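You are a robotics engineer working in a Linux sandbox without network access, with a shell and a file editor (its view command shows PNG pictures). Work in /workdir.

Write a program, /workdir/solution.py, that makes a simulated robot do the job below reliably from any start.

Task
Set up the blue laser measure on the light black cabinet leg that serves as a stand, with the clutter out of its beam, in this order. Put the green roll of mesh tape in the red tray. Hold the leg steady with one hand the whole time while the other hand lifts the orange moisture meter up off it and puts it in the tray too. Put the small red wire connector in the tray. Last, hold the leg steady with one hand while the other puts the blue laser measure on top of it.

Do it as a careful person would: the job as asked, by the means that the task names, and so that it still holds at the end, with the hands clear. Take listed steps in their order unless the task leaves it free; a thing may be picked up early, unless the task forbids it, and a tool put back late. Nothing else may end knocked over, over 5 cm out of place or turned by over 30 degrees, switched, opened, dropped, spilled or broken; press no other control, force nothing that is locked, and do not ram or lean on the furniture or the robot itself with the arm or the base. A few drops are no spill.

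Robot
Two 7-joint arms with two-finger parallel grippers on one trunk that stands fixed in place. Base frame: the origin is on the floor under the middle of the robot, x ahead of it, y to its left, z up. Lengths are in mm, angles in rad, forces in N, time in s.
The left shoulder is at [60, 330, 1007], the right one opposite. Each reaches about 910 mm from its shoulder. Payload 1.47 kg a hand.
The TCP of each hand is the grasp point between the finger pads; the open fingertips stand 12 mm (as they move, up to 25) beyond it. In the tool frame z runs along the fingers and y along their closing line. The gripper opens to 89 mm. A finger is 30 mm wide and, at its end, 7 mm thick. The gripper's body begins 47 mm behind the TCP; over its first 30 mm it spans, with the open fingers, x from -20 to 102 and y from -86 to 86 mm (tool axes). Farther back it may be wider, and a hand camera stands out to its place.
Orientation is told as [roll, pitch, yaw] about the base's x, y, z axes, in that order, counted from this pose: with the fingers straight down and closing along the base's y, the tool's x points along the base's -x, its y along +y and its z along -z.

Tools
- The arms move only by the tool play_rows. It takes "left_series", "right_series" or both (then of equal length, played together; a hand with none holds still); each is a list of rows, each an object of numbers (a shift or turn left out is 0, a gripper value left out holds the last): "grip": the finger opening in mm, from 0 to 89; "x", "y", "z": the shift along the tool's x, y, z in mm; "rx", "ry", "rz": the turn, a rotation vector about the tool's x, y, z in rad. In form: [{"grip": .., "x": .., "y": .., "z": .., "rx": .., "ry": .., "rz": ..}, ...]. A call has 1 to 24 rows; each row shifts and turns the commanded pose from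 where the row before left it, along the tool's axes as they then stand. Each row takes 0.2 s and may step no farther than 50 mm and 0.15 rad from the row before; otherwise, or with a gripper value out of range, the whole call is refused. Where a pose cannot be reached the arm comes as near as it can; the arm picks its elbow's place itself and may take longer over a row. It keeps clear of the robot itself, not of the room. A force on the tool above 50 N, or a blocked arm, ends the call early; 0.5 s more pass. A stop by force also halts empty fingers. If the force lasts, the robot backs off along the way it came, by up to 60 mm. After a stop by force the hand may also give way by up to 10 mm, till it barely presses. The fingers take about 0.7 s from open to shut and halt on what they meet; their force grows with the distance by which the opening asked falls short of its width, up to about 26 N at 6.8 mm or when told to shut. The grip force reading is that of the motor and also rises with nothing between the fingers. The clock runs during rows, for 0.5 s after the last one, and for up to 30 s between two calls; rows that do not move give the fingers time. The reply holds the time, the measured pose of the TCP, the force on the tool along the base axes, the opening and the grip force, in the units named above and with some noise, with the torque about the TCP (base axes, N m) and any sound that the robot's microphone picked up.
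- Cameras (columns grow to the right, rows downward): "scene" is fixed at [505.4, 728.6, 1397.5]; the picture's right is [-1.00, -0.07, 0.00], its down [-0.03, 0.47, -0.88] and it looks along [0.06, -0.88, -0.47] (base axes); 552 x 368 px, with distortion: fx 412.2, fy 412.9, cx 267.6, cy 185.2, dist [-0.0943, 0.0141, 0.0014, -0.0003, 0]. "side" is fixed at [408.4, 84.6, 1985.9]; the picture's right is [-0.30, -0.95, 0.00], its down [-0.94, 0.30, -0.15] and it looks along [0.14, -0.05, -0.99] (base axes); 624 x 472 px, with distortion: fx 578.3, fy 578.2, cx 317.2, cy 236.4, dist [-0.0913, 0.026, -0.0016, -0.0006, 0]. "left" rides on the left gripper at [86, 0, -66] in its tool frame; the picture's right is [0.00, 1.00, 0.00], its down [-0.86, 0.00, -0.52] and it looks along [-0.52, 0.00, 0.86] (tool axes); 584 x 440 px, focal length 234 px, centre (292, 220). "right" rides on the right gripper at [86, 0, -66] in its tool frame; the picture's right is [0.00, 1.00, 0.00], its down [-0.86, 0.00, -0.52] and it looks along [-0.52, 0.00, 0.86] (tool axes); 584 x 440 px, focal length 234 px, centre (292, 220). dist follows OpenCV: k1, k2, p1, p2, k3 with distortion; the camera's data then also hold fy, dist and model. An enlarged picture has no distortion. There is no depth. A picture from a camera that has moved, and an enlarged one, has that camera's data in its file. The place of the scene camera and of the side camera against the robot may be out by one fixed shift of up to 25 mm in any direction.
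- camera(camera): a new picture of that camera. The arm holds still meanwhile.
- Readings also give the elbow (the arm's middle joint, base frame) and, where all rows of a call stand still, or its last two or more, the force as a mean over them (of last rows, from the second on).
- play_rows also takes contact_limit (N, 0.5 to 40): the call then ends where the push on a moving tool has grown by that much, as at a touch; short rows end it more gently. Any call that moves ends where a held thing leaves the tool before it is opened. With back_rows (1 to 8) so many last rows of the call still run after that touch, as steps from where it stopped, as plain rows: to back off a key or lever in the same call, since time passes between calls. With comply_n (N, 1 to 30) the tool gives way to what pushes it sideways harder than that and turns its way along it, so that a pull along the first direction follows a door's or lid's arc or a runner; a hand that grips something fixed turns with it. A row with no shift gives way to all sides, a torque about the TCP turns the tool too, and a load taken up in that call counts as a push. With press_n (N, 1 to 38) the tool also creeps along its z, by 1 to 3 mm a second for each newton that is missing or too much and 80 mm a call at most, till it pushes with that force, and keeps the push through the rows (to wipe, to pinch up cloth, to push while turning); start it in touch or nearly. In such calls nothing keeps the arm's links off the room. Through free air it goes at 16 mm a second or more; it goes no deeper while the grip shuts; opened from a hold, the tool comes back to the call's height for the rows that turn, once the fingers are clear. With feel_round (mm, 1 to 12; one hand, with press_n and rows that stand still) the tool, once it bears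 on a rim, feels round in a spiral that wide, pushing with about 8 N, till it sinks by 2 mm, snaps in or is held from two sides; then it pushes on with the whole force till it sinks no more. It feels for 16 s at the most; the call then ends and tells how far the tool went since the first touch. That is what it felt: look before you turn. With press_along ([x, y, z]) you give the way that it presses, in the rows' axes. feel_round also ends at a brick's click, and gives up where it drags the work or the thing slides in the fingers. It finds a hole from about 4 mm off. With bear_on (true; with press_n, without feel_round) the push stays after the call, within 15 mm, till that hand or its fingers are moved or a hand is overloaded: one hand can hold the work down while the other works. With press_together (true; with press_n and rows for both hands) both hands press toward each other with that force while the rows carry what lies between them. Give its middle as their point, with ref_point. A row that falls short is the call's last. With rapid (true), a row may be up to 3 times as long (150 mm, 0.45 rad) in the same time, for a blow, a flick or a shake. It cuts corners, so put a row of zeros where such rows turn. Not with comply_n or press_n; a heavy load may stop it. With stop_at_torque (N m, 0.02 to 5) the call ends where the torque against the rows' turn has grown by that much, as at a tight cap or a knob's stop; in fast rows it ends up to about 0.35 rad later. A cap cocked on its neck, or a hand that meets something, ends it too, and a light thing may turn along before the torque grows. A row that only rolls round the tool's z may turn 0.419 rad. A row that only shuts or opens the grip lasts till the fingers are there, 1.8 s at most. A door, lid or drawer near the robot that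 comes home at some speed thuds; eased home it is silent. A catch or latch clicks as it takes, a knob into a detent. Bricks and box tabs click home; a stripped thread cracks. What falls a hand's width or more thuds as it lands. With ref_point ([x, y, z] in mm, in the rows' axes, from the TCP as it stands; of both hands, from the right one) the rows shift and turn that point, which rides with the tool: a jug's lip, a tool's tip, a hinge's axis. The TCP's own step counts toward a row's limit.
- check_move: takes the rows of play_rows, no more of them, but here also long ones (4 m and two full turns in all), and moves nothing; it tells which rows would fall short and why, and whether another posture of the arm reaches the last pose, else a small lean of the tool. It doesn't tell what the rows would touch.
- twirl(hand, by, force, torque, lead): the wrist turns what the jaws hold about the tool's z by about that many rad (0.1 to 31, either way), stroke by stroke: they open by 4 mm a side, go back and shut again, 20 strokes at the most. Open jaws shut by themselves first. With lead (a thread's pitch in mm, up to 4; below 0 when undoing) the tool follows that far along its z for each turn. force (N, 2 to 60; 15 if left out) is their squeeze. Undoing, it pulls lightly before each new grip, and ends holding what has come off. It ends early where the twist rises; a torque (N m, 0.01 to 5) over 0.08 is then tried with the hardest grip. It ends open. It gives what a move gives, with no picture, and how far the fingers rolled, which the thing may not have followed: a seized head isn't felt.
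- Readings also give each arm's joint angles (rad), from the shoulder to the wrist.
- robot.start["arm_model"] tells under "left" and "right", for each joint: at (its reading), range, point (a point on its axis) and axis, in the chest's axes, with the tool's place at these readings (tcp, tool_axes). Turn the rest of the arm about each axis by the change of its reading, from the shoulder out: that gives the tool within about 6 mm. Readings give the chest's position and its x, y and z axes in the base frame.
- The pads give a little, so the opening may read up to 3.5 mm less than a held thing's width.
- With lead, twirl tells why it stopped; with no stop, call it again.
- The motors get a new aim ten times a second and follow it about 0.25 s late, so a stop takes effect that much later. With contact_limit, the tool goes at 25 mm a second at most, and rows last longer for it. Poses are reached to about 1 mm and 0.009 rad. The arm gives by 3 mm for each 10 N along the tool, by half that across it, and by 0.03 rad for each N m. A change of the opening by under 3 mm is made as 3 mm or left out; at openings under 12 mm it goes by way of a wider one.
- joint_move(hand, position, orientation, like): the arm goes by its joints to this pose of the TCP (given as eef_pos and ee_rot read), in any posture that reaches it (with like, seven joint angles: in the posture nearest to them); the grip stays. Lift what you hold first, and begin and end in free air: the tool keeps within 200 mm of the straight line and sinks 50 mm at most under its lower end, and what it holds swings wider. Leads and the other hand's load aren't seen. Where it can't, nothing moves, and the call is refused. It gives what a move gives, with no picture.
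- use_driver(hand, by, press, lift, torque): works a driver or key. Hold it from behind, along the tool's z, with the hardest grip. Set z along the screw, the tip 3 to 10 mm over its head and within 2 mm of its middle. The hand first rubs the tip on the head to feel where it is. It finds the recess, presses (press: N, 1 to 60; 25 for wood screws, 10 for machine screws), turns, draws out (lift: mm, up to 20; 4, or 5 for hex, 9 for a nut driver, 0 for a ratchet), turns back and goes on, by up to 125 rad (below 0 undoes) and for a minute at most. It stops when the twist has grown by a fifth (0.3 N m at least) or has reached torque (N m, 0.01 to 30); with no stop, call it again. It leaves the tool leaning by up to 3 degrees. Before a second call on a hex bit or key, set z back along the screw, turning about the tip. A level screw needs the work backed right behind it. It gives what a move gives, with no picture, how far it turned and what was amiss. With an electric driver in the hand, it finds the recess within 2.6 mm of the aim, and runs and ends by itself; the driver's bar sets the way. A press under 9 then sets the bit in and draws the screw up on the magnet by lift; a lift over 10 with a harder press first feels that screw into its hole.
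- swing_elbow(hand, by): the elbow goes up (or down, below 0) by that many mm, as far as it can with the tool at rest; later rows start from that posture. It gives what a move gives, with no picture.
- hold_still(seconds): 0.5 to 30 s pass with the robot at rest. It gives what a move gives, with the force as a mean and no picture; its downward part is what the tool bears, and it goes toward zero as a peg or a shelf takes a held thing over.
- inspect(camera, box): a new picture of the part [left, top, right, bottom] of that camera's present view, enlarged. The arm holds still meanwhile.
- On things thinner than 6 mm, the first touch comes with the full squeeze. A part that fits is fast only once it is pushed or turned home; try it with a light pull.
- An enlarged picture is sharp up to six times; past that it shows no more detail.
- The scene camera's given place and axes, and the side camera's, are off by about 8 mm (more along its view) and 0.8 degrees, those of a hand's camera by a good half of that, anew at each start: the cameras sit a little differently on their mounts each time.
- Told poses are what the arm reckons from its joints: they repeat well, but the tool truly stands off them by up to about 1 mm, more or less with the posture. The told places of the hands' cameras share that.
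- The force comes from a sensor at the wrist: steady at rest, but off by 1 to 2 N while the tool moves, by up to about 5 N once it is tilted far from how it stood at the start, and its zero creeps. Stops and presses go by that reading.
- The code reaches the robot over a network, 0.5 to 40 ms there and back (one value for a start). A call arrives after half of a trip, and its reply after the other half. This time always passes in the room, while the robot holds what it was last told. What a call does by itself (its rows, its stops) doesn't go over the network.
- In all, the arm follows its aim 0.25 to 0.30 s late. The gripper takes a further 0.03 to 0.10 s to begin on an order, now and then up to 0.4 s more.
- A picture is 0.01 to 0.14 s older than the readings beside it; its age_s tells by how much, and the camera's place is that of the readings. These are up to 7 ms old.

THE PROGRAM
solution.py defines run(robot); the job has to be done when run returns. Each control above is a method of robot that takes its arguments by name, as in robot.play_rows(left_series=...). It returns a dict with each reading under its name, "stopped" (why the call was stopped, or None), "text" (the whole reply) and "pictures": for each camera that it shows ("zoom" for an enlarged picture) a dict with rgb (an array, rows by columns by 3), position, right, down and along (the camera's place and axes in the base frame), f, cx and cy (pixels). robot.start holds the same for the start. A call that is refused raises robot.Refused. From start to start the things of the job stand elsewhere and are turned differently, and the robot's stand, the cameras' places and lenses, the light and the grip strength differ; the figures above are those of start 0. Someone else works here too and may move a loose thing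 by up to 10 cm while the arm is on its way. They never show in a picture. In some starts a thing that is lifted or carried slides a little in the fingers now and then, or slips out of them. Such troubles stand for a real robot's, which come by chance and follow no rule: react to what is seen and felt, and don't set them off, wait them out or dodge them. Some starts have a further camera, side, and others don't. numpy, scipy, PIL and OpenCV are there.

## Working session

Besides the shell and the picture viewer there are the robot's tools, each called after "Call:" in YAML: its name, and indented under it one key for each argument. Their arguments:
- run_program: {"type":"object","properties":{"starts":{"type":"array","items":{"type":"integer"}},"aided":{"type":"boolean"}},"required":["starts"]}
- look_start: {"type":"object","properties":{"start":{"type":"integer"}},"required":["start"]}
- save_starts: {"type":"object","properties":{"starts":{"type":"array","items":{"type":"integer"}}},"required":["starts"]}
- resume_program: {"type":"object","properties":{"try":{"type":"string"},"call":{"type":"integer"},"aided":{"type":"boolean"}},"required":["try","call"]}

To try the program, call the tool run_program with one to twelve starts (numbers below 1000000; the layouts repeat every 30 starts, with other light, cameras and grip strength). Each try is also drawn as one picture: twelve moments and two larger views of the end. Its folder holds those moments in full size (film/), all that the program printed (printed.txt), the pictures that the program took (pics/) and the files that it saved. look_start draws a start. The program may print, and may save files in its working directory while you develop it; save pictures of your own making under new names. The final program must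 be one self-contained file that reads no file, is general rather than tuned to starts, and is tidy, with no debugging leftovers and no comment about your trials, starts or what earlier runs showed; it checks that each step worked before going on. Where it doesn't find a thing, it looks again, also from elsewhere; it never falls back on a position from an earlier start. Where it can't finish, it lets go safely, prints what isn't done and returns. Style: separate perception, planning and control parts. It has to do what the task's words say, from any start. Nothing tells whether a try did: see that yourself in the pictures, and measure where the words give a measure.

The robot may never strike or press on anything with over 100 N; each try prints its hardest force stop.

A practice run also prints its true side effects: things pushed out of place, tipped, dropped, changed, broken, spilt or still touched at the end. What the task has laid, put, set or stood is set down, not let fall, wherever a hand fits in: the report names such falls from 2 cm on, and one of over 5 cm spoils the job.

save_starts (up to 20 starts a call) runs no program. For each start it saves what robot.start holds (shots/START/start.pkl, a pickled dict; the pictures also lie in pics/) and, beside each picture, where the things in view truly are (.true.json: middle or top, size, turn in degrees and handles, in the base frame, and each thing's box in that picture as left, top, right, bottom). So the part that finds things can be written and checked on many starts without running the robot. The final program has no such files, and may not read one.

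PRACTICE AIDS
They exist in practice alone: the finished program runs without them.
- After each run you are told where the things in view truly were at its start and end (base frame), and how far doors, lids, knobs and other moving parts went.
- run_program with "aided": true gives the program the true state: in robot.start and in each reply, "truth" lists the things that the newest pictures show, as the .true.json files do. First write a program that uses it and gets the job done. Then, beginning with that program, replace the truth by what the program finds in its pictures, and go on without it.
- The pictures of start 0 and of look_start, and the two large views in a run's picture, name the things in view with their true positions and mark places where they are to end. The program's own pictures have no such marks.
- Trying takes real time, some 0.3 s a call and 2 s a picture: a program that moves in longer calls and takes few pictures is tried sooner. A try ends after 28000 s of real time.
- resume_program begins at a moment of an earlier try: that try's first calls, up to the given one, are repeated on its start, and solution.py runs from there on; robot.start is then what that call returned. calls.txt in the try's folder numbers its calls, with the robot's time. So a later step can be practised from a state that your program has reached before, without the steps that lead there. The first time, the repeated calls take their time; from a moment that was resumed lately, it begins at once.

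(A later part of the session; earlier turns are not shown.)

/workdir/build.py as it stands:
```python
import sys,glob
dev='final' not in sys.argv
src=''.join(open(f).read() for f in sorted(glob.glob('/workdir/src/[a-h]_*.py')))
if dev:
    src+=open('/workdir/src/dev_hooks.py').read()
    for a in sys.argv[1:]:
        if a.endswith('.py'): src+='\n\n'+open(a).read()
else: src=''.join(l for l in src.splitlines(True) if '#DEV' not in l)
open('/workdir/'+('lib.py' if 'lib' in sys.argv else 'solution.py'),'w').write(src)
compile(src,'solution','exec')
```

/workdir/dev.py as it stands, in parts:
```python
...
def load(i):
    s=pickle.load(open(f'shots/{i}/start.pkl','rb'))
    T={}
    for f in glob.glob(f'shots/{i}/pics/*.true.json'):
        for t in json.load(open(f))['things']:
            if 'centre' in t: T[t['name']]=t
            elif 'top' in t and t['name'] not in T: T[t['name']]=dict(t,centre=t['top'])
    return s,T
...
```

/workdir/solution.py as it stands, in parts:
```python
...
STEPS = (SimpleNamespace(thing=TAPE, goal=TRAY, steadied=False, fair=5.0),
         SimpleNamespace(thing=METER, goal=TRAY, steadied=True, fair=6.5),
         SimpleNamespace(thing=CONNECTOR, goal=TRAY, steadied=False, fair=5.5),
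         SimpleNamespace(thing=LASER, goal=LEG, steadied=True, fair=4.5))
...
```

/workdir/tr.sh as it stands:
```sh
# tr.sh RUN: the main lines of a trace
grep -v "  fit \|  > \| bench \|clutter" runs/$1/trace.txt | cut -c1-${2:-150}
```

```bash
cd /workdir; cat mkresume.py x_resume.py; grep -n "" runs/032_start108/calls.txt | awk -F'[ ]+' '1' | sed -n 108,135p | cut -c1-140; awk -F'|' '$1+0>=222 && $1+0<=236' runs/032_start108/trace.txt | cut -c1-150; bash tr.sh 033_start124 170 | sed -n '/===== wire/,/===== laser/p'
```

```text
"""mkresume.py RUN SHOT STEP [fallen]: writes x_resume.py, which goes on from the state of that shot"""
import sys,pickle,base64,subprocess
run,n,step=sys.argv[1],int(sys.argv[2]),int(sys.argv[3])
d=pickle.load(open(f'runs/{run}/s{n:03d}.pkl','rb')); r=pickle.load(open(f'runs/{run}/robot.pkl','rb'))
blob=base64.b64encode(pickle.dumps((r,d['room'],d['mounts']))).decode()
open('x_resume.py','w').write(f'''
def run(robot):
    import base64
    r, saved, mounts = pickle.loads(base64.b64decode({blob!r}))
    robot.start.update(r); robot.start['pictures'] = dict.fromkeys(mounts)
    start_trace(robot)
    job = Job(robot); room = job.room; T = {{t.name: t for t in TRUE}}
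    room.bench = saved['bench']; room.poses.update({{T[k]: v for k, v in saved['poses'].items()}})
    room.clutter = None if saved['clutter'] is None else cKDTree(saved['clutter'])
    job.lookout.mounts.update(mounts); DEV.room = room
    thing = STEPS[{step}].thing
    if {'fallen' in sys.argv}:
        job.lookout.fallen.add(thing); job.lookout.lost.add(thing)
    job.driver.pause(0.5)
    if {'held' in sys.argv}:
        job.hands.hold = SimpleNamespace(hand=min(HANDS, key=job.driver.gap), opening=78); job.lookout.now(); job.hands.release_hold()
    for step in STEPS[{step}:]:
        job.accomplish(step)
    print([job.is_done(s) for s in STEPS])
''')
subprocess.run([sys.executable,'build.py','x_resume.py'])

def run(robot):
    import base64
    r, saved, mounts = pickle.loads(base64.b64decode('gASVvToAAAAAAAB9lCiMCWFybV9tb2RlbJR9lCiMBGxlZnSUfZQojAJhdJRdlChHP+5mPHT7VKBHv9G3QUpNKyxHv9HQ+lj3EhtHP/skAPuogmtHv7NYjjaPCEZHP/tkT6BRQ79HwAPDmr8zhxZljAVyYW5nZZRdlChdlChHwAhvRJEpiJBHQAhvRJEpiJBlXZQoR8AAMlb/wRXfR0AAedXko4MnZV2UKEfACG9EkSmIkEdACG9EkSmIkGVdlChHv6rO7g88s+VHQAlFvAGjbi9lXZQoR8AIb0SRKYiQR0AIb0SRKYiQZV2UKEe/+odp7CzkZUdACNqASWZ7X2VdlChHwAhvRJEpiJBHQAhvRJEpiJBlZYwFcG9pbnSUXZQoXZQoR0BOAAAAAAAAR0B0oAAAAAAARwAAAAAAAAAAZV2UKEdATgAAAAAAAEdAdKAAAAAAAEcAAAAAAAAAAGVdlChHQCrMzMzMzM1HQHixmZmZmZpHQHGczMzMzM1lXZQoR0BKszMzMzMzR0B2wAAAAAAAR0ByeZmZmZmaZV2UKEdAc6GZmZmZmkdAZJMzMzMzM0dAekMzMzMzM2VdlChHQHOhmZmZmZpHQGSTMzMzMzNHQHpDMzMzMzNlXZQoR0B3WZmZmZmaR0BdUzMzMzMzR0B0MzMzMzMzZWWMBGF4aXOUXZQoXZQoRwAAAAAAAAAARwAAAAAAAAAAR7/wAAAAAAAAZV2UKEc/6gdfb9If80c/4p1JUYKpk0cAAAAAAAAAAGVdlChHP8RaHKwIMSdHv8x0U47zTWpHv+7H4oJAt4BlXZQoRz/kGwiaAnUlRz/oxxDLKV6eR7+zOcDr7fpEZV2UKEe/6NDlYEGJN0c/47L+xW1c+0e/wfigkC3gDWVdlChHP+PlyR0U471HP+kP+XJHRTlHvzOpKjBVMmFlXZQoRz86NuLrHEMtRz8aNuLrHEMtRz/wAAAAAAAAZWWMBnNsaWRlc5RdlCiJiYmJiYmJZYwDdGNwlF2UKEdAd1mZmZmZmkdAXVMzMzMzM0dAZazMzMzMzWWMCXRvb2xfYXhlc5RdlChdlChHv/AAAAAAAABHvxo24uscQy1HPzo24uscQy1lXZQoR78aNuLrHEMtRz/wAAAAAAAAR78aNuLrHEMtZV2UKEe/Ojbi6xxDLUe/Gjbi6xxDLUe/8AAAAAAAAGVldYwFcmlnaHSUfZQoaAVdlChHv+EvboKUmlZHv8oMnZ00WM1Hv887ZFocrAhHP/pJPIn0CihHv6ipvP1L8JlHP/sh1Tzd1uBHQALhtcfNiYtlaAddlChdlChHwAhvRJEpiJBHQAhvRJEpiJBlXZQoR8AAMlb/wRXfR0AAedXko4MnZV2UKEfACG9EkSmIkEdACG9EkSmIkGVdlChHv6rO7g88s+VHQAlFvAGjbi9lXZQoR8AIb0SRKYiQR0AIb0SRKYiQZV2UKEe/+odp7CzkZUdACNqASWZ7X2VdlChHwAhvRJEpiJBHQAhvRJEpiJBlZWgQXZQoXZQoR0BOAAAAAAAAR8B0oAAAAAAARwAAAAAAAAAAZV2UKEdATgAAAAAAAEf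AdKAAAAAAAEcAAAAAAAAAAGVdlChHQCIzMzMzMzNHwHK7MzMzMzNHQHHwAAAAAABlXZQoR0BGwAAAAAAAR8B1AZmZmZmaR0BylMzMzMzNZV2UKEdAcVAAAAAAAEfAgdzMzMzMzUdAeg5mZmZmZmVdlChHQHFQAAAAAABHwIHczMzMzM1HQHoOZmZmZmZlXZQoR0B0sAAAAAAAR8CDiMzMzMzNR0Bz/mZmZmZmZWVoGV2UKF2UKEcAAAAAAAAAAEcAAAAAAAAAAEc/8AAAAAAAAGVdlChHP+BfBvaURnRHP+t+kP+XJHRHAAAAAAAAAABlXZQoR7/GOIZZSvTxRz+6eGwiaAnVRz/vVz6rNnoQZV2UKEc/5mPxQSBbwEc/5s9B8hLXc0c/qPxQSBbwB2VdlChHP+aEtdzGPxRHv+ZhfBvaURpHP8AAAAAAAABlXZQoRz/mjbi6xxDLRz/ms2eg+QlsRz9QYk3S8an8ZV2UKEc/UGJN0vGp/Ec/Ojbi6xxDLUe/8AAAAAAAAGVlaCJdlCiJiYmJiYmJZWgkXZQoR0B0sZmZmZmaR8CDiAAAAAAAR0BlQzMzMzMzZWgmXZQoXZQoR7/wAAAAAAAARz9KNuLrHEMtR79QYk3S8an8ZV2UKEc/Sjbi6xxDLUc/8AAAAAAAAEc/Ojbi6xxDLWVdlChHP1BiTdLxqfxHPzo24uscQy1Hv/AAAAAAAABlZXV1jA5jaGVzdCBwb3NpdGlvbpRdlChHAAAAAAAAAABHP8mZmZmZmZpHQI93MzMzMzNljApjaGVzdCBheGVzlF2UKF2UKEc/8AAAAAAAAEcAAAAAAAAAAEcAAAAAAAAAAGVdlChHAAAAAAAAAABHP/AAAAAAAABHAAAAAAAAAABlXZQoRwAAAAAAAAAARwAAAAAAAAAARz/wAAAAAAAAZWV1fZQojAViZW5jaJSMFm51bXB5Ll9jb3JlLm11bHRpYXJyYXmUjAxfcmVjb25zdHJ1Y3SUk5SMBW51bXB5lIwHbmRhcnJheZSTlEsAhZRDAWKUh5RSlChLAUsESwSGlGhYjAVkdHlwZZSTlIwCZjiUiYiHlFKUKEsDjAE8lE5OTkr/////Sv////9LAHSUYolDgMw7f2aeoOa/zTt/Zp6g5j8AAAAAAAAAAGKpsRbzcHBAzTt/Zp6g5r/MO39mnqDmvwAAAAAAAAAAC/cTvz3xYMAAAAAAAAAAAAAAAAAAAAAAAAAAAAAA8D8AAAAAANCLQAAAAAAAAAAAAAAAAAAAAAAAAAAAAAAAAAAAAAAAAPA/lHSUYowFcG9zZXOUfZQojAhyZWQgdHJheZRoV2haSwCFlGhch5RSlChLAUsESwSGlGhkiUOAokDGIEIt579TtnWBehDmv/dJYL17bdu+e7CJUFaQekBr73mBehDmPxiOwCBCLee/N6Mo6btN4L50BqqMWLRkwLMnHumK8aQ+TtMTeaBD5b6C6Pj////vP+Dv9v//v4xAAAAAAAAAAAAAAAAAAAAAAAAAAAAAAAAAAAAAAAAA8D+UdJRijAtjYWJpbmV0IGxlZ5RoV2haSwCFlGhch5RSlChLAUsESwSGlGhkiUOAdfP/////7z+JzQH4RAtpPkHVFLLTSqy+ulUxfURcg0AXNCm8NwtpvnP8/////+8/C9kVGAjmnT5mucOWnY8xQMgiwL3TSqw+U2bR6wfmnb4E8P/////vP0UFCAAAYI1AAAAAAAAAAAAAAAAAAAAAAAAAAAAAAAAAAAAAAAAA8D+UdJRijAltZXNoIHRhcGWUaFdoWksAhZRoXIeUUpQoSwFLBEsEhpRoZIlDgH9/nkoI8O8/k8dmH7fzrz/xp5eOwiXqPnJPquU/tXhAfMRUH7fzr79ZMqlKCPDvP+ngKrmMibG+XaIj4E9JYMA29SkWvDvqvsmSRUbAy5E+BD71////7z+LViQAALiMQAAAAAAAAAAAAAAAAAAAAAAAAAAAAAAAAAAAAAAAAPA/lHSUYowObW9pc3R1cmUgbWV0ZXKUaFdoWksAhZRoXIeUUpQoSwFLBEsEhpRoZIlDgOKQjywUFum/RQDTBdfd4z8yCQdnqVfbvppjubL8ZX5AddvRBdfd479NI5MsFBbpv1I2PRJRKM2+iqBo1t7aasA0okcZY3zevghiqAQsL7Y+3j/8////7z90Pgbk91+MQAAAAAAAAAAAAAAAAAAAAAAAAAAAAAAAAAAAAAAAAPA/lHSUYowOd2lyZSBjb25uZWN0b3KUaFdoWksAhZRoXIeUUpQoSwFLBEsEhpRoZIlDgJOF2is8v+k/X+mllZ0A47+kM1WxbQ7FvvRac2emaXhAFxamlZ0A4z8kpNYrPL/pP6+ZecGoud0+6W65/WCXYMB4U2HAgVz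Cvrq8h0wsK96+lR38////7z8AAAAAAFiMQAAAAAAAAAAAAAAAAAAAAAAAAAAAAAAAAAAAAAAAAPA/lHSUYowNbGFzZXIgbWVhc3VyZZRoV2haSwCFlGhch5RSlChLAUsESwSGlGhkiUOA4iauqKar7D9o6KwweTGUPpdSjDrrbNy/sh0ErbxHg0DUWIw662zcv2IiWSXDW5g+hCSuqKar7L/dRqAUog1dQL1YqlEHGH2+Evz/////7z9WGtix9sqePhd7/v//q4xAAAAAAAAAAAAAAAAAAAAAAAAAAAAAAAAAAAAAAAAA8D+UdJRidYwHc3RhbmNlc5R9lCiMBGxlZnSUaFdoWksAhZRoXIeUUpQoSwFLB4WUaGSJQzixJOCmfdTrv6/O18Y9Wui/yh/SYFDHl79tjHbGM1IDQM+yrpGQroq/KWYWjb7M9z8BNZrCgMuIP5R0lGJHQFYzMzMzMzOGlIwFcmlnaHSUaFdoWksAhZRoXIeUUpQoSwFLB4WUaGSJQzh3u58bEiTLvwx0ecR+iPA/Dzm9bVAe5T/SEJGF3W3zPzrCtqJhK+o/j5unWN0v9j+3Kt21kzEAwJR0lGJHQEBmZmZmZmaGlHWMB2NsdXR0ZXKUaFdoWksAhZRoXIeUUpQoSwFNvAJLAoaUaGSJQsArAADvU5x+4RGHQPh0sJcOVFLAtNQ14ED7hkDUbuSKEwlTwHhVz0Gg5IZAtGgYfhi+U8A81mij/82GQJRiTHEdc1TAAFcCBV+3hkBwXIBkIihVwMTXm2a+oIZAUFa0VyfdVcCj0c9Zw1WHQBp7fKQJn1HAZ1JpuyI/h0D2dLCXDlRSwCvTAh2CKIdA1m7kihMJU8DwU5x+4RGHQLJoGH4YvlPAPNZoo//NhkBOVrRXJ91VwABXAgVft4ZALlDoSiySVsDE15tmvqCGQAxKHD4xR1fAiFg1yB2KhkDqQ1AxNvxXwEzZzil9c4ZAyD2EJDuxWMARWmiL3FyGQKg3uBdAZlnAVk8DNaWZh0A4gUixBOpQwBrQnJYEg4dAGHt8pAmfUcDeUDb4Y2yHQPh0sJcOVFLAiFg1yB2KhkCmN7gXQGZZwEzZzil9c4ZAhjHsCkUbWsARWmiL3FyGQGQrIP5J0FrA1doB7TtGhkBCJVTxToVbwJpbm06bL4ZAIB+I5FM6XMBe3DSw+hiGQP4YvNdY71zAIl3OEVoChkDeEvDKXaRdwArNNhCH3YdAWocUvv80UMDOTdBx5saHQDqBSLEE6lDAks5p00Wwh0AWe3ykCZ9RwBFaaIvcXIZAIB+I5FM6XMDV2gHtO0aGQP4YvNdY71zAmVubTpsvhkDcEvDKXaRdwF7cNLD6GIZAvAwkvmJZXsAiXc4RWgKGQJoGWLFnDl/A5t1nc7nrhUB4AIykbMNfwKpeAdUY1YVAK/3fyzg8YMCBywNNyAqIQF2HFL7/NFDARUydrif0h0A5gUixBOpQwCJdzhFaAoZAK/3fyzg8YMDm3WdzueuFQBr6eUW7lmDAql4B1RjVhUAJ9xO/PfFgwG7fmjZ4voVA+fOtOMBLYcA0STcoqk6IQPYawZX1/07A+MnQiQk4iEBbhxS+/zRQwL1KautoIYhAO4FIsQTqUMC01DXgQPuGQIUx7ApFG1rAeFXPQaDkhkBjKyD+SdBawDzWaKP/zYZAQSVU8U6FW8AAVwIFX7eGQCEfiORTOlzAxNebZr6ghkD/GLzXWO9cwObdZ3O564VA+fOtOMBLYcCqXgHVGNWFQOnwR7JCpmHAbt+aNni+hUDY7eErxQBiwKxHBGXre4hA/BrBlfX/TsBwyJ3GSmWIQFqHFL7/NFDANEk3KKpOiEA6gUixBOpQwKPRz1nDVYdAyj2EJDuxWMBnUmm7Ij+HQKY3uBdAZlnAK9MCHYIoh0CGMewKRRtawPBTnH7hEYdAZCsg/knQWsC01DXgQPuGQEIlVPFOhVvAeFXPQaDkhkAgH4jkUzpcwDzWaKP/zYZAABm811jvXMAAVwIFX7eGQN4S8MpdpF3AxNebZr6ghkC8DCS+YllewKpeAdUY1YVAx+p7pUdbYsBu35o2eL6FQLbnFR/KtWLAMmA0mNenhUCl5K+YTBBjwGDFN0DNv4hAQCdZr+uVTcAkRtGhLKmIQPgawZX1/07A6MZqA4ySiEBchxS+/zRQwFZPAzWlmYdA6ENQMTb8V8Aa0JyWBIOHQMg9hCQ7sVjA3lA2+GNsh0CoN7gXQGZZwKLRz1nDVYdAhDHsCkUbWsA81mij/82GQLwMJL5iWV7AAFcCBV+3hkCaBlixZw5fwMTXm2a+oIZAeACMpGzDX8CIWDXIHYqGQCv938s4PGDAbt+aNni+hUCU4UkSz2pjwDJgNJjXp4VAg97ji1HFY8D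24M35NpGFQHPbfQXUH2TA18MEfQ7tiEA8J1mv65VNwJtEnt5t1ohA/BrBlfX/TsBfxTdAzb+IQFqHFL7/NFDACs02EIfdh0AKShw+MUdXwM5N0HHmxodA6kNQMTb8V8CSzmnTRbCHQMY9hCQ7sVjAAFcCBV+3hkAr/d/LODxgwMTXm2a+oIZAGvp5RbuWYMCIWDXIHYqGQAr3E7898WDAMmA0mNenhUBi2Bd/VnpkwPbgzfk2kYVAUdWx+NjUZMC7YWdblnqFQEDSS3JbL2XAikE4WPAwiUCCM/HI4StMwE/C0blPGolAOidZr+uVTcATQ2sbrwOJQPoawZX1/07A18MEfQ7tiEBdhxS+/zRQwLxKautoIYhALVDoSiySVsCBywNNyAqIQA1KHD4xR1fARUydrif0h0DpQ1AxNvxXwMTXm2a+oIZA+fOtOMBLYcCIWDXIHYqGQOjwR7JCpmHATNnOKX1zhkDX7eErxQBiwPbgzfk2kYVAMM/l692JZcC7YWdblnqFQB7Mf2Vg5GXAf+IAvfVjhUAOyRnf4j5mwAJABZUxXolAfjPxyOErTMDGwJ72kEeJQD4nWa/rlU3AikE4WPAwiUD2GsGV9f9OwHDIncZKZYhAT1a0VyfdVcA0STcoqk6IQCtQ6EosklbA+MnQiQk4iEALShw+MUdXwMTXm2a+oIZA2O3hK8UAYsCIWDXIHYqGQMfqe6VHW2LATNnOKX1zhkC25xUfyrViwPbgzfk2kYVADskZ3+I+ZsC7YWdblnqFQPzFs1hlmWbAf+IAvfVjhUDswk3S5/NmwHk+0tFyi4lAhDPxyOErTMA+v2sz0nSJQDwnWa/rlU3AAkAFlTFeiUD8GsGV9f9OwJtEnt5t1ohAsmgYfhi+U8BfxTdAzb+IQJJiTHEdc1TAJEbRoSypiEByXIBkIihVwOjGagOMkohATla0VyfdVcCsRwRl63uIQC5Q6EosklbAxNebZr6ghkC25xUfyrViwIhYNcgdioZApeSvmEwQY8BM2c4pfXOGQJThSRLPamPAu2FnW5Z6hUDcv+dLak5nwH/iAL31Y4VAy7yBxeyoZ8DxPJ8OtLiJQIAz8cjhK0zAtb04cBOiiUBAJ1mv65VNwE/C0blPGolA1G7kihMJU8ATQ2sbrwOJQLRoGH4YvlPA18MEfQ7tiECQYkxxHXNUwJtEnt5t1ohAcFyAZCIoVcCIWDXIHYqGQIPe44tRxWPATNnOKX1zhkBz230F1B9kwBFaaIvcXIZAYtgXf1Z6ZMDV2gHtO0aGQFHVsfjY1GTAu2FnW5Z6hUC6uRs/bwNowH/iAL31Y4VAqba1uPFdaMBpO2xL9eWJQHwz8cjhK0zALbwFrVTPiUA8J1mv65VNwMbAnvaQR4lA1m7kihMJU8CKQThY8DCJQLJoGH4YvlPATsLRuU8aiUCSYkxxHXNUwIhYNcgdioZAYtgXf1Z6ZMBM2c4pfXOGQFHVsfjY1GTAEVpoi9xchkBA0ktyWy9lwNXaAe07RoZAL8/l692JZcCaW5tOmy+GQB7Mf2Vg5GXA9uDN+TaRhUCptrW48V1owLthZ1uWeoVAmLNPMnS4aMDgOTmINhOKQIIz8cjhK0zApbrS6ZX8iUA6J1mv65VNwD6/azPSdIlA1G7kihMJU8ACQAWVMV6JQLRoGH4YvlPAEVpoi9xchkAezH9lYORlwNXaAe07RoZADckZ3+I+ZsCZW5tOmy+GQP3Fs1hlmWbA9uDN+TaRhUCIsOmr9hJpwBy5nybXKYpAPidZr+uVTcDgOTmINhOKQPYawZX1/07Atb04cBOiiUDTbuSKEwlTwHk+0tFyi4lAs2gYfhi+U8ARWmiL3FyGQPzFs1hlmWbA1doB7TtGhkDswk3S5/NmwJlbm06bL4ZA3L/nS2pOZ8AyYDSY16eFQHatgyV5bWnA9uDN+TaRhUBmqh2f+8dpwJS3bGMYV4pAOidZr+uVTcBYOAbFd0CKQPoawZX1/07ALbwFrVTPiUDWbuSKEwlTwPE8nw60uIlAsmgYfhi+U8ARWmiL3FyGQNy/50tqTmfA1doB7TtGhkDLvIHF7KhnwJpbm06bL4ZAurkbP28DaMBu35o2eL6FQGaqHZ/7x2nAMmA0mNenhUBUp7cYfiJqwAu2OaBZhIpAQCdZr+uVTcDQNtMBuW2KQPgawZX1/07AlLdsYxhXikBchxS+/zRQwKW60umV/IlA1G7kihMJU8BpO2xL9eWJQLRoGH4YvlPALbwFrVTPiUCQYkxxHXNUwBFaaIvcXIZAurkbP28DaMDV2gHtO0aGQKm2tbjxXWjAmlubTpsvhkCYs08ydLhowKpeAdUY1YVAVae3GH4iasBu35o2eL6FQESkUZIAfWrAMmA0mNenhUA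zoesLg9dqwEc1oD76mopA/BrBlfX/TsALtjmgWYSKQFqHFL7/NFDAzzbTAbltikA6gUixBOpQwOA5OYg2E4pAsmgYfhi+U8CkutLplfyJQJJiTHEdc1TAEVpoi9xchkCYs08ydLhowNXaAe07RoZAh7Dpq/YSacCqXgHVGNWFQDOh6wuD12rAbt+aNni+hUAinoWFBTJrwIO0Bt2asYpAXIcUvv80UMBHNaA++pqKQDiBSLEE6lDAC7Y5oFmEikAYe3ykCZ9RwBy5nybXKYpAkGJMcR1zVMDgOTmINhOKQHBcgGQiKFXATNnOKX1zhkCHsOmr9hJpwBFaaIvcXIZAdq2DJXltacDV2gHtO0aGQGWqHZ/7x2nA5t1nc7nrhUAinoWFBTJrwKpeAdUY1YVAEZsf/4eMa8D6stMZ3N6KQFuHFL7/NFDAvjNtezvIikA7gUixBOpQwIO0Bt2asYpAF3t8pAmfUcBHNaA++pqKQPd0sJcOVFLAk7dsYxhXikCTYkxxHXNUwFg4BsV3QIpAb1yAZCIoVcBM2c4pfXOGQGaqHZ/7x2nAEVpoi9xchkBUp7cYfiJqwObdZ3O564VAAJi5eArna8CqXgHVGNWFQPCUU/KMQWzANjI6uHz1ikA5gUixBOpQwPqy0xnc3opAGXt8pAmfUcC/M217O8iKQPV0sJcOVFLAg7QG3ZqxikDVbuSKEwlTwAu2OaBZhIpAkWJMcR1zVMDPNtMBuW2KQHFcgGQiKFXAlLdsYxhXikBNVrRXJ91VwE3Zzil9c4ZARKRRkgB9asARWmiL3FyGQDSh6wuD12rAIl3OEVoChkDwlFPyjEFswObdZ3O564VA4JHtaw+cbMBysaBWHQyLQBh7fKQJn1HANjI6uHz1ikD4dLCXDlRSwPuy0xnc3opA1G7kihMJU8C/M217O8iKQLRoGH4YvlPAg7QG3ZqxikCQYkxxHXNUwEc1oD76mopAcFyAZCIoVcALtjmgWYSKQFBWtFcn3VXA0DbTAbltikAsUOhKLJJWwIhYNcgdioZAM6HrC4PXasBM2c4pfXOGQCOehYUFMmvAXtw0sPoYhkDfke1rD5xswCJdzhFaAoZAz46H5ZH2bMCuMAf1vSKLQPZ0sJcOVFLAcrGgVh0Mi0DWbuSKEwlTwDYyOrh89YpAsmgYfhi+U8D6stMZ3N6KQJJiTHEdc1TAvzNtezvIikBuXIBkIihVwIO0Bt2asYpATla0VyfdVcBHNaA++pqKQC5Q6EosklbAC7Y5oFmEikAKShw+MUdXwMTXm2a+oIZAIp6FhQUya8CIWDXIHYqGQBKbH/+HjGvATNnOKX1zhkABmLl4CudrwOqvbZNeOYtA1G7kihMJU8CuMAf1vSKLQLRoGH4YvlPAcrGgVh0Mi0CQYkxxHXNUwDYyOrh89YpAcFyAZCIoVcD7stMZ3N6KQExWtFcn3VXAvzNtezvIikAsUOhKLJJWwIO0Bt2asYpADEocPjFHV8DE15tmvqCGQAGYuXgK52vAiFg1yB2KhkDwlFPyjEFswK4wB/W9IotAb1yAZCIoVcBysaBWHQyLQE9WtFcn3VXAvjNtezvIikDrQ1AxNvxXwIO0Bt2asYpAxz2EJDuxWMAAVwIFX7eGQPCUU/KMQWzAxNebZr6ghkDgke1rD5xswK4wB/W9IotALVDoSiySVsC/M217O8iKQKU3uBdAZlnAPNZoo//NhkDgke1rD5xswABXAgVft4ZAzo6H5ZH2bMARWmiL3FyGQIyC78ubYG7A6q9tk145i0AMShw+MUdXwPuy0xnc3opAhDHsCkUbWsC/M217O8iKQGQrIP5J0FrAeFXPQaDkhkDPjoflkfZswDzWaKP/zYZAvoshXxRRbcBM2c4pfXOGQHt/iUUeu27AJS/UMf9Pi0DqQ1AxNvxXwDYyOrh89YpAYisg/knQWsC01DXgQPuGQL6LIV8UUW3AeFXPQaDkhkCtiLvYlqttwIhYNcgdioZAanwjv6AVb8BysaBWHQyLQEAlVPFOhVvANjI6uHz1ikAgH4jkUzpcwO9TnH7hEYdArYi72JarbcC01DXgQPuGQJyFVVIZBm7AxNebZr6ghkBZeb04I3BvwK4wB/W9IotAHh+I5FM6XMBysaBWHQyLQP4YvNdY71zAVk8DNaWZh0DwlFPyjEFswCvTAh2CKIdAnIVVUhkGbsDvU5x+4RGHQIyC78ubYG7AAFcCBV+3hkBIdleypcpvwOqvbZNeOYtA/Ri811jvXMCuMAf1vSKLQN0S8MpdpF3Aks5p00Wwh0Dgke1rD5xswFZPAzWlmYdAzo6H5ZH2bMCj0c9Zw1WHQJyFVVIZBm7AZ1JpuyI/h0CMgu/Lm2BuwDzWaKP/zYZAnLn4FZQScMD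qr22TXjmLQLsMJL5iWV7Azk3QcebGh0DOjoflkfZswJLOadNFsIdAvoshXxRRbcDeUDb4Y2yHQIqC78ubYG7AotHPWcNVh0B6f4lFHrtuwHhVz0Gg5IZAE7jFUtU/cMAlL9Qx/0+LQJoGWLFnDl/ACs02EIfdh0C+iyFfFFFtwM5N0HHmxodArYi72JarbcCSzmnTRbCHQJyFVVIZBm7AVk8DNaWZh0CLgu/Lm2BuwBrQnJYEg4dAen+JRR67bsDeUDb4Y2yHQGp8I7+gFW/A8FOcfuERh0ATuMVS1T9wwLTUNeBA+4ZAi7aSjxZtcMBhrjrQn2aLQHgAjKRsw1/ARUydrif0h0CtiLvYlqttwArNNhCH3YdAnIVVUhkGbsCSzmnTRbCHQHp/iUUeu27AVk8DNaWZh0BpfCO/oBVvwCvTAh2CKIdAiraSjxZtcMDvU5x+4RGHQAK1X8xXmnDAvUpq62ghiECsiLvYlqttwIHLA03ICohAnIVVUhkGbsBFTJ2uJ/SHQIuC78ubYG7ACs02EIfdh0B6f4lFHrtuwM5N0HHmxodAaXwjv6AVb8CSzmnTRbCHQFh5vTgjcG/AZ1JpuyI/h0ACtV/MV5pwwCvTAh2CKIdAerMsCZnHcMD5ydCJCTiIQJyFVVIZBm7AvUpq62ghiECMgu/Lm2BuwIHLA03ICohAen+JRR67bsBGTJ2uJ/SHQGp8I7+gFW/ACs02EIfdh0BYeb04I3BvwM5N0HHmxodASHZXsqXKb8Cj0c9Zw1WHQHqzLAmZx3DAZ1JpuyI/h0DysflF2vRwwDVJNyiqTohAioLvy5tgbsD4ydCJCTiIQHp/iUUeu27AgcsDTcgKiEBYeb04I3BvwEZMna4n9IdASHZXsqXKb8AKzTYQh92HQJu5+BWUEnDA3lA2+GNsh0DysflF2vRwwKLRz1nDVYdAarDGghsiccCsRwRl63uIQIuC78ubYG7AcMidxkpliEB6f4lFHrtuwIHLA03ICohAnLn4FZQScMBGTJ2uJ/SHQBO4xVLVP3DAGtCclgSDh0BpsMaCGyJxwN5QNvhjbIdA4a6Tv1xPccDoxmoDjJKIQHp/iUUeu27ArEcEZet7iEBpfCO/oBVvwL1KautoIYhAE7jFUtU/cMCBywNNyAqIQIq2ko8WbXDAVk8DNaWZh0DgrpO/XE9xwBrQnJYEg4dAWK1g/J18ccBfxTdAzb+IQHp/iUUeu27AJEbRoSypiEBpfCO/oBVvwPjJ0IkJOIhAiraSjxZtcMC9SmrraCGIQAK1X8xXmnDAks5p00Wwh0BYrWD8nXxxwFZPAzWlmYdA0KstOd+pccDXwwR9Du2IQHp/iUUeu27Am0Se3m3WiEBqfCO/oBVvwGDFN0DNv4hAWHm9OCNwb8A1STcoqk6IQAK1X8xXmnDACs02EIfdh0BYrWD8nXxxwM5N0HHmxodA0KstOd+pccBPwtG5TxqJQHp/iUUeu27AE0NrG68DiUBqfCO/oBVvwNfDBH0O7YhAWHm9OCNwb8CsRwRl63uIQAK1X8xXmnDAcMidxkpliEB6sywJmcdwwEZMna4n9IdA0KstOd+pccAKzTYQh92HQEiq+nUg13HAxsCe9pBHiUB6f4lFHrtuwIpBOFjwMIlAanwjv6AVb8BPwtG5TxqJQFl5vTgjcG/A6MZqA4ySiEB6sywJmcdwwKxHBGXre4hA8rH5Rdr0cMCBywNNyAqIQEiq+nUg13HARkydrif0h0C/qMeyYQRywGskb9vHjIxAxup7pUdbYsA+v2sz0nSJQHp/iUUeu27AAkAFlTFeiUBpfCO/oBVvwMbAnvaQR4lAWXm9OCNwb8AkRtGhLKmIQPKx+UXa9HDA6MZqA4ySiEBpsMaCGyJxwL1KautoIYhAv6jHsmEEcsCBywNNyAqIQDanlO+iMXLAaiRv28eMjECl5K+YTBBjwLW9OHAToolAen+JRR67bsB6PtLRcouJQGl8I7+gFW/APr9rM9J0iUBYeb04I3BvwJtEnt5t1ohA8rH5Rdr0cMBfxTdAzb+IQGmwxoIbInHA+MnQiQk4iEA2p5TvojFywL1KautoIYhArqVhLORecsBrJG/bx4yMQILe44tRxWPALbwFrVTPiUB6f4lFHrtuwPE8nw60uIlAanwjv6AVb8C2vThwE6KJQFh5vTgjcG/A18MEfQ7tiEBpsMaCGyJxwJtEnt5t1ohA4K6Tv1xPccA1STcoqk6IQK6lYSzkXnLA+cnQiQk4iEAmpC5pJYxywGskb9vHjIxAYtgXf1Z6ZMClutLplfyJQHp/iUUeu27AaTtsS/XliUBqfCO/oBVvwC28Ba1Uz4lAWHm9OCNwb8BPwtG5TxqJQGqwxoIbInHAE0NrG68DiUD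grpO/XE9xwNfDBH0O7YhAWK1g/J18ccCsRwRl63uIQK6lYSzkXnLAcMidxkpliEAmpC5pJYxywKaj1Xloo4xAUdWx+NjUZMAcuZ8m1ymKQHp/iUUeu27A4Dk5iDYTikBqfCO/oBVvwMbAnvaQR4lAabDGghsiccCKQThY8DCJQOGuk79cT3HAT8LRuU8aiUBYrWD8nXxxwCRG0aEsqYhArqVhLORecsDoxmoDjJKIQCakLmkljHLArEcEZet7iECeovulZrlywKej1Xloo4xALs/l692JZcCMKjvowteLQJizTzJ0uGjAUavUSSLBi0CGsOmr9hJpwJS3bGMYV4pAen+JRR67bsBYOAbFd0CKQGl8I7+gFW/APr9rM9J0iUBpsMaCGyJxwAJABZUxXolA4K6Tv1xPccDGwJ72kEeJQFitYPydfHHAX8U3QM2/iEAmpC5pJYxywCRG0aEsqYhAnqL7pWa5csCmo9V5aKOMQA3JGd/iPmbAayRv28eMjED9xbNYZZlmwMipoYZj7otAh7Dpq/YSacBQq9RJIsGLQGWqHZ/7x2nAFSxuq4Gqi0BVp7cYfiJqwGGuOtCfZotAIZ6FhQUya8AlL9Qx/0+LQBGbH/+HjGvARzWgPvqaikCLgu/Lm2BuwAu2OaBZhIpAen+JRR67bsDQNtMBuW2KQGl8I7+gFW/AlLdsYxhXikBYeb04I3BvwLW9OHAToolAabDGghsiccB6PtLRcouJQOCuk79cT3HAPr9rM9J0iUBYrWD8nXxxwNfDBH0O7YhAJqQuaSWMcsCbRJ7ebdaIQJ6i+6VmuXLAX8U3QM2/iEAVocjip+ZywGskb9vHjIxA2r/nS2pOZ8AvpQg9J3aMQMq8gcXsqGfA8yWinoZfjEC4uRs/bwNowAQpCCUEBYxAdq2DJXltacDIqaGGY+6LQGSqHZ/7x2nAjCo76MLXi0BUp7cYfiJqwFGr1EkiwYtARKRRkgB9asAVLG6rgaqLQDKh6wuD12rA2awHDeGTi0AinoWFBTJrwJ0toW5AfYtAEJsf/4eMa8BhrjrQn2aLQACYuXgK52vAJi/UMf9Pi0DwlFPyjEFswOqvbZNeOYtA3pHtaw+cbMCuMAf1vSKLQM6Oh+WR9mzAcrGgVh0Mi0C9iyFfFFFtwDYyOrh89YpArIi72JarbcD7stMZ3N6KQJuFVVIZBm7AvzNtezvIikCLgu/Lm2BuwIO0Bt2asYpAen+JRR67bsBHNaA++pqKQGl8I7+gFW/ADLY5oFmEikBYeb04I3BvwGk7bEv15YlA8rH5Rdr0cMAtvAWtVM+JQGmwxoIbInHA8TyfDrS4iUDgrpO/XE9xwLa9OHAToolAWK1g/J18ccB6PtLRcouJQNCrLTnfqXHAT8LRuU8aiUAmpC5pJYxywBNDaxuvA4lAnqL7pWa5csDXwwR9Du2IQBWhyOKn5nLAL6UIPSd2jECotrW48V1owPMlop6GX4xAmLNPMnS4aMC4pjsA5kiMQIiw6av2EmnAfCfVYUUyjEB2rYMleW1pwECobsOkG4xAZqodn/vHacAEKQglBAWMQFSntxh+ImrAyKmhhmPui0BEpFGSAH1qwI0qO+jC14tANKHrC4PXasBRq9RJIsGLQCKehYUFMmvAFSxuq4Gqi0ASmx//h4xrwNmsBw3hk4tAAJi5eArna8CdLaFuQH2LQPCUU/KMQWzAYq460J9mi0Dgke1rD5xswCYv1DH/T4tAzo6H5ZH2bMDqr22TXjmLQL6LIV8UUW3ArjAH9b0ii0CsiLvYlqttwHKxoFYdDItAnIVVUhkGbsA2Mjq4fPWKQIqC78ubYG7A+7LTGdzeikB6f4lFHrtuwL8zbXs7yIpAanwjv6AVb8BYOAbFd0CKQAK1X8xXmnDAHLmfJtcpikB6sywJmcdwwOA5OYg2E4pA8bH5Rdr0cMClutLplfyJQGmwxoIbInHAaTtsS/XliUDgrpO/XE9xwC28Ba1Uz4lAWK1g/J18ccDGwJ72kEeJQCakLmkljHLAi0E4WPAwiUCdovulZrlywE/C0blPGolAFaHI4qfmcsB7J9VhRTKMQFSntxh+ImrAQKhuw6QbjEBCpFGSAH1qwAQpCCUEBYxAMqHrC4PXasDIqaGGY+6LQCKehYUFMmvA2awHDeGTi0Deke1rD5xswJ0toW5AfYtAzo6H5ZH2bMBhrjrQn2aLQLyLIV8UUW3AJi/UMf9Pi0CsiLvYlqttwOqvbZNeOYtAnIVVUhkGbsCuMAf1vSKLQIqC78ubYG7AcrGgVh0Mi0B6f4lFHrtuwDYyOrh89YpAanwjv6AVb8CDtAbdmrGKQJu5+BWUEnDARzWgPvqaikATuMVS1T9wwAu2OaBZhIpAi7aSjxZtcMD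QNtMBuW2KQAK1X8xXmnDAlLdsYxhXikB6sywJmcdwwFg4BsV3QIpA8rH5Rdr0cMAcuZ8m1ymKQGmwxoIbInHA4Dk5iDYTikDhrpO/XE9xwKW60umV/IlAWK1g/J18ccB6PtLRcouJQK6lYSzkXnLAPr9rM9J0iUAmpC5pJYxywAJABZUxXolAnqL7pWa5csDGwJ72kEeJQBWhyOKn5nLAikE4WPAwiUCNn5Uf6RNzwECobsOkG4xAIp6FhQUya8AEKQglBAWMQBKbH/+HjGvAyKmhhmPui0AAmLl4CudrwK4wB/W9IotAaXwjv6AVb8BysaBWHQyLQFl5vTgjcG/ANjI6uHz1ikBIdleypcpvwPuy0xnc3opAnLn4FZQScMC/M217O8iKQBO4xVLVP3DAg7QG3ZqxikCKtpKPFm1wwEc1oD76mopAArVfzFeacMALtjmgWYSKQHqzLAmZx3DA0DbTAbltikDysflF2vRwwJS3bGMYV4pAabDGghsiccBYOAbFd0CKQOCuk79cT3HA8TyfDrS4iUCupWEs5F5ywLW9OHAToolAJqQuaSWMcsB6PtLRcouJQJ6i+6VmuXLAPr9rM9J0iUAVocjip+ZywAJABZUxXolAjJ+VH+kTc8B7J9VhRTKMQBGbH/+HjGvAQKhuw6QbjEABmLl4CudrwAQpCCUEBYxA75RT8oxBbMDIqaGGY+6LQN+R7WsPnGzAjSo76MLXi0DNjoflkfZswFGr1EkiwYtAvYshXxRRbcAVLG6rgaqLQK2Iu9iWq23A2awHDeGTi0CbhVVSGQZuwJ0toW5AfYtAi4Lvy5tgbsBhrjrQn2aLQHp/iUUeu27AJS/UMf9Pi0BpfCO/oBVvwOqvbZNeOYtAWHm9OCNwb8CuMAf1vSKLQEh2V7Klym/AcrGgVh0Mi0CcufgVlBJwwDcyOrh89YpAE7jFUtU/cMD7stMZ3N6KQIq2ko8WbXDAvzNtezvIikACtV/MV5pwwIO0Bt2asYpAerMsCZnHcMBHNaA++pqKQPKx+UXa9HDAC7Y5oFmEikBpsMaCGyJxwGk7bEv15YlArqVhLORecsDxPJ8OtLiJQJ6i+6VmuXLAtb04cBOiiUAVocjip+ZywLemOwDmSIxAAJi5eArna8B8J9VhRTKMQPCUU/KMQWzAQKhuw6QbjEDeke1rD5xswAQpCCUEBYxAzo6H5ZH2bMDIqaGGY+6LQLyLIV8UUW3AjCo76MLXi0CsiLvYlqttwFGr1EkiwYtAnIVVUhkGbsAVLG6rgaqLQIqC78ubYG7A2awHDeGTi0B6f4lFHrtuwJ0toW5AfYtAaXwjv6AVb8BhrjrQn2aLQFh5vTgjcG/AJi/UMf9Pi0BHdleypcpvwOqvbZNeOYtAnLn4FZQScMCuMAf1vSKLQBO4xVLVP3DAcrGgVh0Mi0CKtpKPFm1wwDcyOrh89YpAArVfzFeacMD7stMZ3N6KQHqzLAmZx3DAvzNtezvIikDysflF2vRwwBy5nybXKYpANqeU76IxcsDhOTmINhOKQK6lYSzkXnLApbrS6ZX8iUAmpC5pJYxywGk7bEv15YlAnqL7pWa5csAtvAWtVM+JQBWhyOKn5nLAfCfVYUUyjEDOjoflkfZswECobsOkG4xAvoshXxRRbcAEKQglBAWMQKyIu9iWq23AyKmhhmPui0CchVVSGQZuwI0qO+jC14tAjILvy5tgbsBRq9RJIsGLQHp/iUUeu27AFSxuq4Gqi0BqfCO/oBVvwNmsBw3hk4tAWHm9OCNwb8CdLaFuQH2LQEh2V7Klym/AYa460J9mi0CbufgVlBJwwCYv1DH/T4tAE7jFUtU/cMDqr22TXjmLQIu2ko8WbXDA0DbTAbltikC/qMeyYQRywFg4BsV3QIpArqVhLORecsAcuZ8m1ymKQCakLmkljHLA4Tk5iDYTikCdovulZrlywECobsOkG4xAmoVVUhkGbsAEKQglBAWMQIqC78ubYG7AyKmhhmPui0B6f4lFHrtuwIwqO+jC14tAaHwjv6AVb8BRq9RJIsGLQFh5vTgjcG/AvzNtezvIikDQqy0536lxwIO0Bt2asYpASKr6dSDXccBHNaA++pqKQL+ox7JhBHLAC7Y5oFmEikA3p5TvojFywNA20wG5bYpArqVhLORecsCUt2xjGFeKQCakLmkljHLAWDgGxXdAikCeovulZrlywHKxoFYdDItAWK1g/J18ccA2Mjq4fPWKQNCrLTnfqXHA+7LTGdzeikBIqvp1INdxwL8zbXs7yIpAv6jHsmEEcsCDtAbdmrGKQDanlO+iMXLARzWgPvqaikCupWEs5F5ywAu2OaBZhIpAJqQuaSWMcsC4pjsA5kiMQHl/iUUeu27AfCfVYUUyjEB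pfCO/oBVvwECobsOkG4xAWXm9OCNwb8AEKQglBAWMQEd2V7Klym/AyKmhhmPui0CcufgVlBJwwI0qO+jC14tAE7jFUtU/cMBRq9RJIsGLQIq2ko8WbXDAFSxuq4Gqi0ACtV/MV5pwwNmsBw3hk4tAerMsCZnHcMCdLaFuQH2LQPKx+UXa9HDAYq460J9mi0BpsMaCGyJxwCYv1DH/T4tA4K6Tv1xPccDqr22TXjmLQFitYPydfHHArjAH9b0ii0DQqy0536lxwDcyOrh89YpAv6jHsmEEcsD7stMZ3N6KQDanlO+iMXLAvzNtezvIikCupWEs5F5ywIO0Bt2asYpAJqQuaSWMcsBrJG/bx4yMQIqC78ubYG7AL6UIPSd2jEB6f4lFHrtuwPMlop6GX4xAaHwjv6AVb8B8J9VhRTKMQEh2V7Klym/AQKhuw6QbjECbufgVlBJwwAQpCCUEBYxAE7jFUtU/cMDIqaGGY+6LQIq2ko8WbXDAjCo76MLXi0ACtV/MV5pwwFGr1EkiwYtAerMsCZnHcMAVLG6rgaqLQPKx+UXa9HDA2awHDeGTi0BpsMaCGyJxwJ0toW5AfYtA4K6Tv1xPccBirjrQn2aLQFitYPydfHHAJi/UMf9Pi0DQqy0536lxwOqvbZNeOYtASKr6dSDXccCuMAf1vSKLQL+ox7JhBHLAcrGgVh0Mi0A2p5TvojFywB6iorap0IxAnIVVUhkGbsDjIjwYCbqMQIyC78ubYG7Ap6PVeWijjEB6f4lFHrtuwGskb9vHjIxAanwjv6AVb8AvpQg9J3aMQFh5vTgjcG/A8yWinoZfjEBIdleypcpvwLimOwDmSIxAnLn4FZQScMB8J9VhRTKMQBO4xVLVP3DAQKhuw6QbjECLtpKPFm1wwAQpCCUEBYxAArVfzFeacMDIqaGGY+6LQHqzLAmZx3DAjCo76MLXi0DxsflF2vRwwFGr1EkiwYtAabDGghsiccAVLG6rgaqLQOCuk79cT3HA2awHDeGTi0BYrWD8nXxxwJ0toW5AfYtA0KstOd+pccBhrjrQn2aLQEeq+nUg13HApqPVeWijjEBYeb04I3BvwGskb9vHjIxARnZXsqXKb8AvpQg9J3aMQJu5+BWUEnDAfCfVYUUyjEACtV/MV5pwwECobsOkG4xAerMsCZnHcMAEKQglBAWMQPKx+UXa9HDAlHSUYnV9lCiMBXNjZW5llGhXaFpLAIWUaFyHlFKUKEsBSwaFlGhkiUMw9NvWHbkKDUBPFLpuMdcrQPwucR7f7C/AU8jgyn21Qj8jZ7uNRjV6P86iZVLNuYE/lHSUYowFcmlnaHSUaFdoWksAhZRoXIeUUpQoSwFLBoWUaGSJQzDby+YdNB/hv+VzxUkxUdA/f3oib43GE8Duwd+ZjVNbvzDXX5aXUmS/koCXSTmGij+UdJRijARsZWZ0lGhXaFpLAIWUaFyHlFKUKEsBSwaFlGhkiUMw+LBgcl7Hkj/dfWM7fkXtPwpTzEyQ1xJA1kjxbNtWXz+HsO5KrYWGPz0sCE57cHo/lHSUYowEc2lkZZRoV2haSwCFlGhch5RSlChLAUsGhZRoZIlDME9mTNr1dwlAzJjtwjrBIECALcPBBEMzQFNiG7JgP4C/OVCJtGQcWr+4jMPp4jR+v5R0lGJ1h5Qu'))
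    robot.start.update(r); robot.start['pictures'] = dict.fromkeys(mounts)
    start_trace(robot)
    job = Job(robot); room = job.room; T = {t.name: t for t in TRUE}
    room.bench = saved['bench']; room.poses.update({T[k]: v for k, v in saved['poses'].items()})
    room.clutter = None if saved['clutter'] is None else cKDTree(saved['clutter'])
    job.lookout.mounts.update(mounts); DEV.room = room
    thing = STEPS[3].thing
    if True:
        job.lookout.fallen.add(thing); job.lookout.lost.add(thing)
    job.driver.pause(0.5)
    if True:
        job.hands.hold = SimpleNamespace(hand=min(HANDS, key=job.driver.gap), opening=78); job.lookout.now(); job.hands.release_hold()
    for step in STEPS[3:]:
        job.accomplish(step)
    print([job.is_done(s) for s in STEPS])
108:108 211.3 s camera
109:109 212.1 s play_rows
110:110 215.3 s play_rows
111:111 216.9 s play_rows
112:112 218.4 s play_rows
113:113 220.8 s play_rows
114:114 220.8 s camera
115:115 222.8 s joint_move
116:116 224.3 s joint_move
117:117 226.5 s play_rows
118:118 229.9 s joint_move
119:119 229.9 s camera
120:120 233.6 s joint_move
121:121 233.6 s camera
122:122 233.6 s camera
123:123 264.6 s play_rows
124:124 267.2 s joint_move
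125:125 268.4 s joint_move
126:126 268.4 s camera
127:127 271.6 s play_rows
128:128 271.6 s camera
129:129 274.0 s play_rows
130:130 274.1 s camera
131:131 276.7 s play_rows
132:132 277.9 s play_rows
133:133 277.9 s camera
134:134 279.6 s play_rows
135:135 283.2 s play_rows
222.8|  88   > l joint 0 [ 404.9  319.6 1013.1] F [-0.2  0.2 -0.5] g 21.60  dq 0.01  
224.3|  88   > l joint 0 [ 222.   533.1 1056.2] F [-0.4  0.3 -0.5] g 21.60  dq 0.03  
226.5|  88   > l play_ 1 [ 222.   533.2 1056.4] F [-0.1  0.3 -0.4] g 88.40   
226.5|  88 ===== laser measure
229.9|  88   > l joint 0 [ 317.9  573.5 1009.4] F [-2.  -0.5 -2.5] g 88.40  dq 0.00  
229.9|  88       spot leg l41 [502.8 557.9 940. ] -0 up 1 sup 0.89 view 1.00 moved 98.16 err [ 0.8  0.9 -0. ]
229.9|  88       fit tray l41 [419.6 249.3 920. ] -0 up 1 sup 0.75 view 0.92 moved 2.31 err [-1.4 -1.7  0. ]
229.9|  88       fit measure l41 [581.2 699.9 905. ] 64 up 1 sup 0.68 view 0.74 moved 3.28 err [-0.8  0.9 -0. ]
229.9|  88       spot measure l41 [581.8 700.7 905. ] 65 up 1 sup 0.68 view 0.72 moved 4.27 err [-0.2  1.7 -0. ]
229.9|  88       fit leg l41 [502.8 557.9 940. ] -0 up 1 sup 0.89 view 1.00 moved 0.01 err [ 0.8  0.9 -0. ]
229.9|  88       fit tape l41 [463.8 252.1 919. ] -40 up 1 sup 0.88 view 0.72 moved 1.59 err [-1.2  1.1  0. ]
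229.9|  88       fit meter l41 [338.4 261.3 908. ] -82 up 1 sup 0.98 view 0.71 moved 2.72 err [-0.5  1.8 -0. ]
233.6|  88   > l joint 0 [ 221.6  533.  1056.9] F [-0.3  0.2 -0.5] g 88.40  dq 0.03  
233.6|  88       fit tray s42,s43 [419.5 250.6 920. ] -0 up 1 sup 0.43 view 0.75 moved 1.31 err [-1.5 -0.4  0. ]
233.6|  88       spot tray s42,s43 [419.2 250.3 920. ] 0 up 1 sup 0.44 view 0.75 moved 1.78 err [-1.8 -0.7 -0. ]
233.6|  88       fit measure s42,s43 [582.2 699.7 905. ] 65 up 1 sup 0.81 view 1.00 moved 1.01 err [ 0.2  0.7 -0. ]
233.6|  88       fit leg s42,s43 [503.7 558.2 940. ] -0 up 1 sup 0.89 view 1.00 moved 0.99 err [ 1.7  1.2 -0. ]
233.6|  88       fit tape s42,s43 [464.5 251.6 919. ] -40 up 1 sup 0.95 view 0.89 moved 0.77 err [-0.5  0.6  0. ]
233.6|  88       fit meter s42,s43 [338.7 261.1 908. ] -82 up 1 sup 0.88 view 1.00 moved 2.53 err [-0.2  1.7 -0. ]
233.6|  90 PLAN 4 none
233.6| 205 PLAN 5 l 35.2(g0.5 t12 x13 o28|d13.7 sh0 cl4) None
158.2|  34 ===== wire connector
158.2|  34       spot tray s33,s34 [ 419.5 -201.8  920. ] 140 up 1 sup 0.48 view 0.88 moved 1.00 err [-0.5  0.2  0. ]
158.2|  39 PLAN 3 l 4.3(g0.9 t30 x24 o28|d3.4 sh10 cl5) None
168.4|  39       spot measure l35 [931.4  96.6 905. ] -132 up 1 sup 0.58 view 1.00 moved 3.10 err [ 0.4 -0.4 -0. ]
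171.7|  39       spot connector l36 [781.7   4.7 903. ] -0 up 1 sup 0.71 view 1.00 moved 0.55 err [-0.3  0.7 -0. ]
177.2|  39 gripped wire connector 13.20 18
178.3|  40 delivery 3.23 short 10 cl 5.30 [ 386.5 -171.2  907. ]
191.3|  40 set down False [0.1 0.3 0.1]
200.7|  40 ===== laser measure
```

```bash
cd /workdir; python - <<'E'
s=open('mkresume.py').read()
s=s.replace("    thing = STEPS[{step}].thing\n","    thing = STEPS[{step}].thing\n    job.leg_place = np.array({pickle.load(open(f'runs/{run}/p01.pkl','rb'))['poses']['cabinet leg'].tolist()})\n")
open('mkresume.py','w').write(s)
E
python mkresume.py 032_start108 43 3; tail -n 14 solution.py | cut -c1-150
```

```text
    job = Job(robot); room = job.room; T = {t.name: t for t in TRUE}
    room.bench = saved['bench']; room.poses.update({T[k]: v for k, v in saved['poses'].items()})
    room.clutter = None if saved['clutter'] is None else cKDTree(saved['clutter'])
    job.lookout.mounts.update(mounts); DEV.room = room
    thing = STEPS[3].thing
    job.leg_place = np.array([[0.9999999999999903, 4.3241325538346266e-10, -1.3737301827744557e-07, 424.1947171441836], [-4.324163914422413e-10, 0.999
    if False:
        job.lookout.fallen.add(thing); job.lookout.lost.add(thing)
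    job.driver.pause(0.5)
    if False:
        job.hands.hold = SimpleNamespace(hand=min(HANDS, key=job.driver.gap), opening=78); job.lookout.now(); job.hands.release_hold()
    for step in STEPS[3:]:
        job.accomplish(step)
    print([job.is_done(s) for s in STEPS])
```

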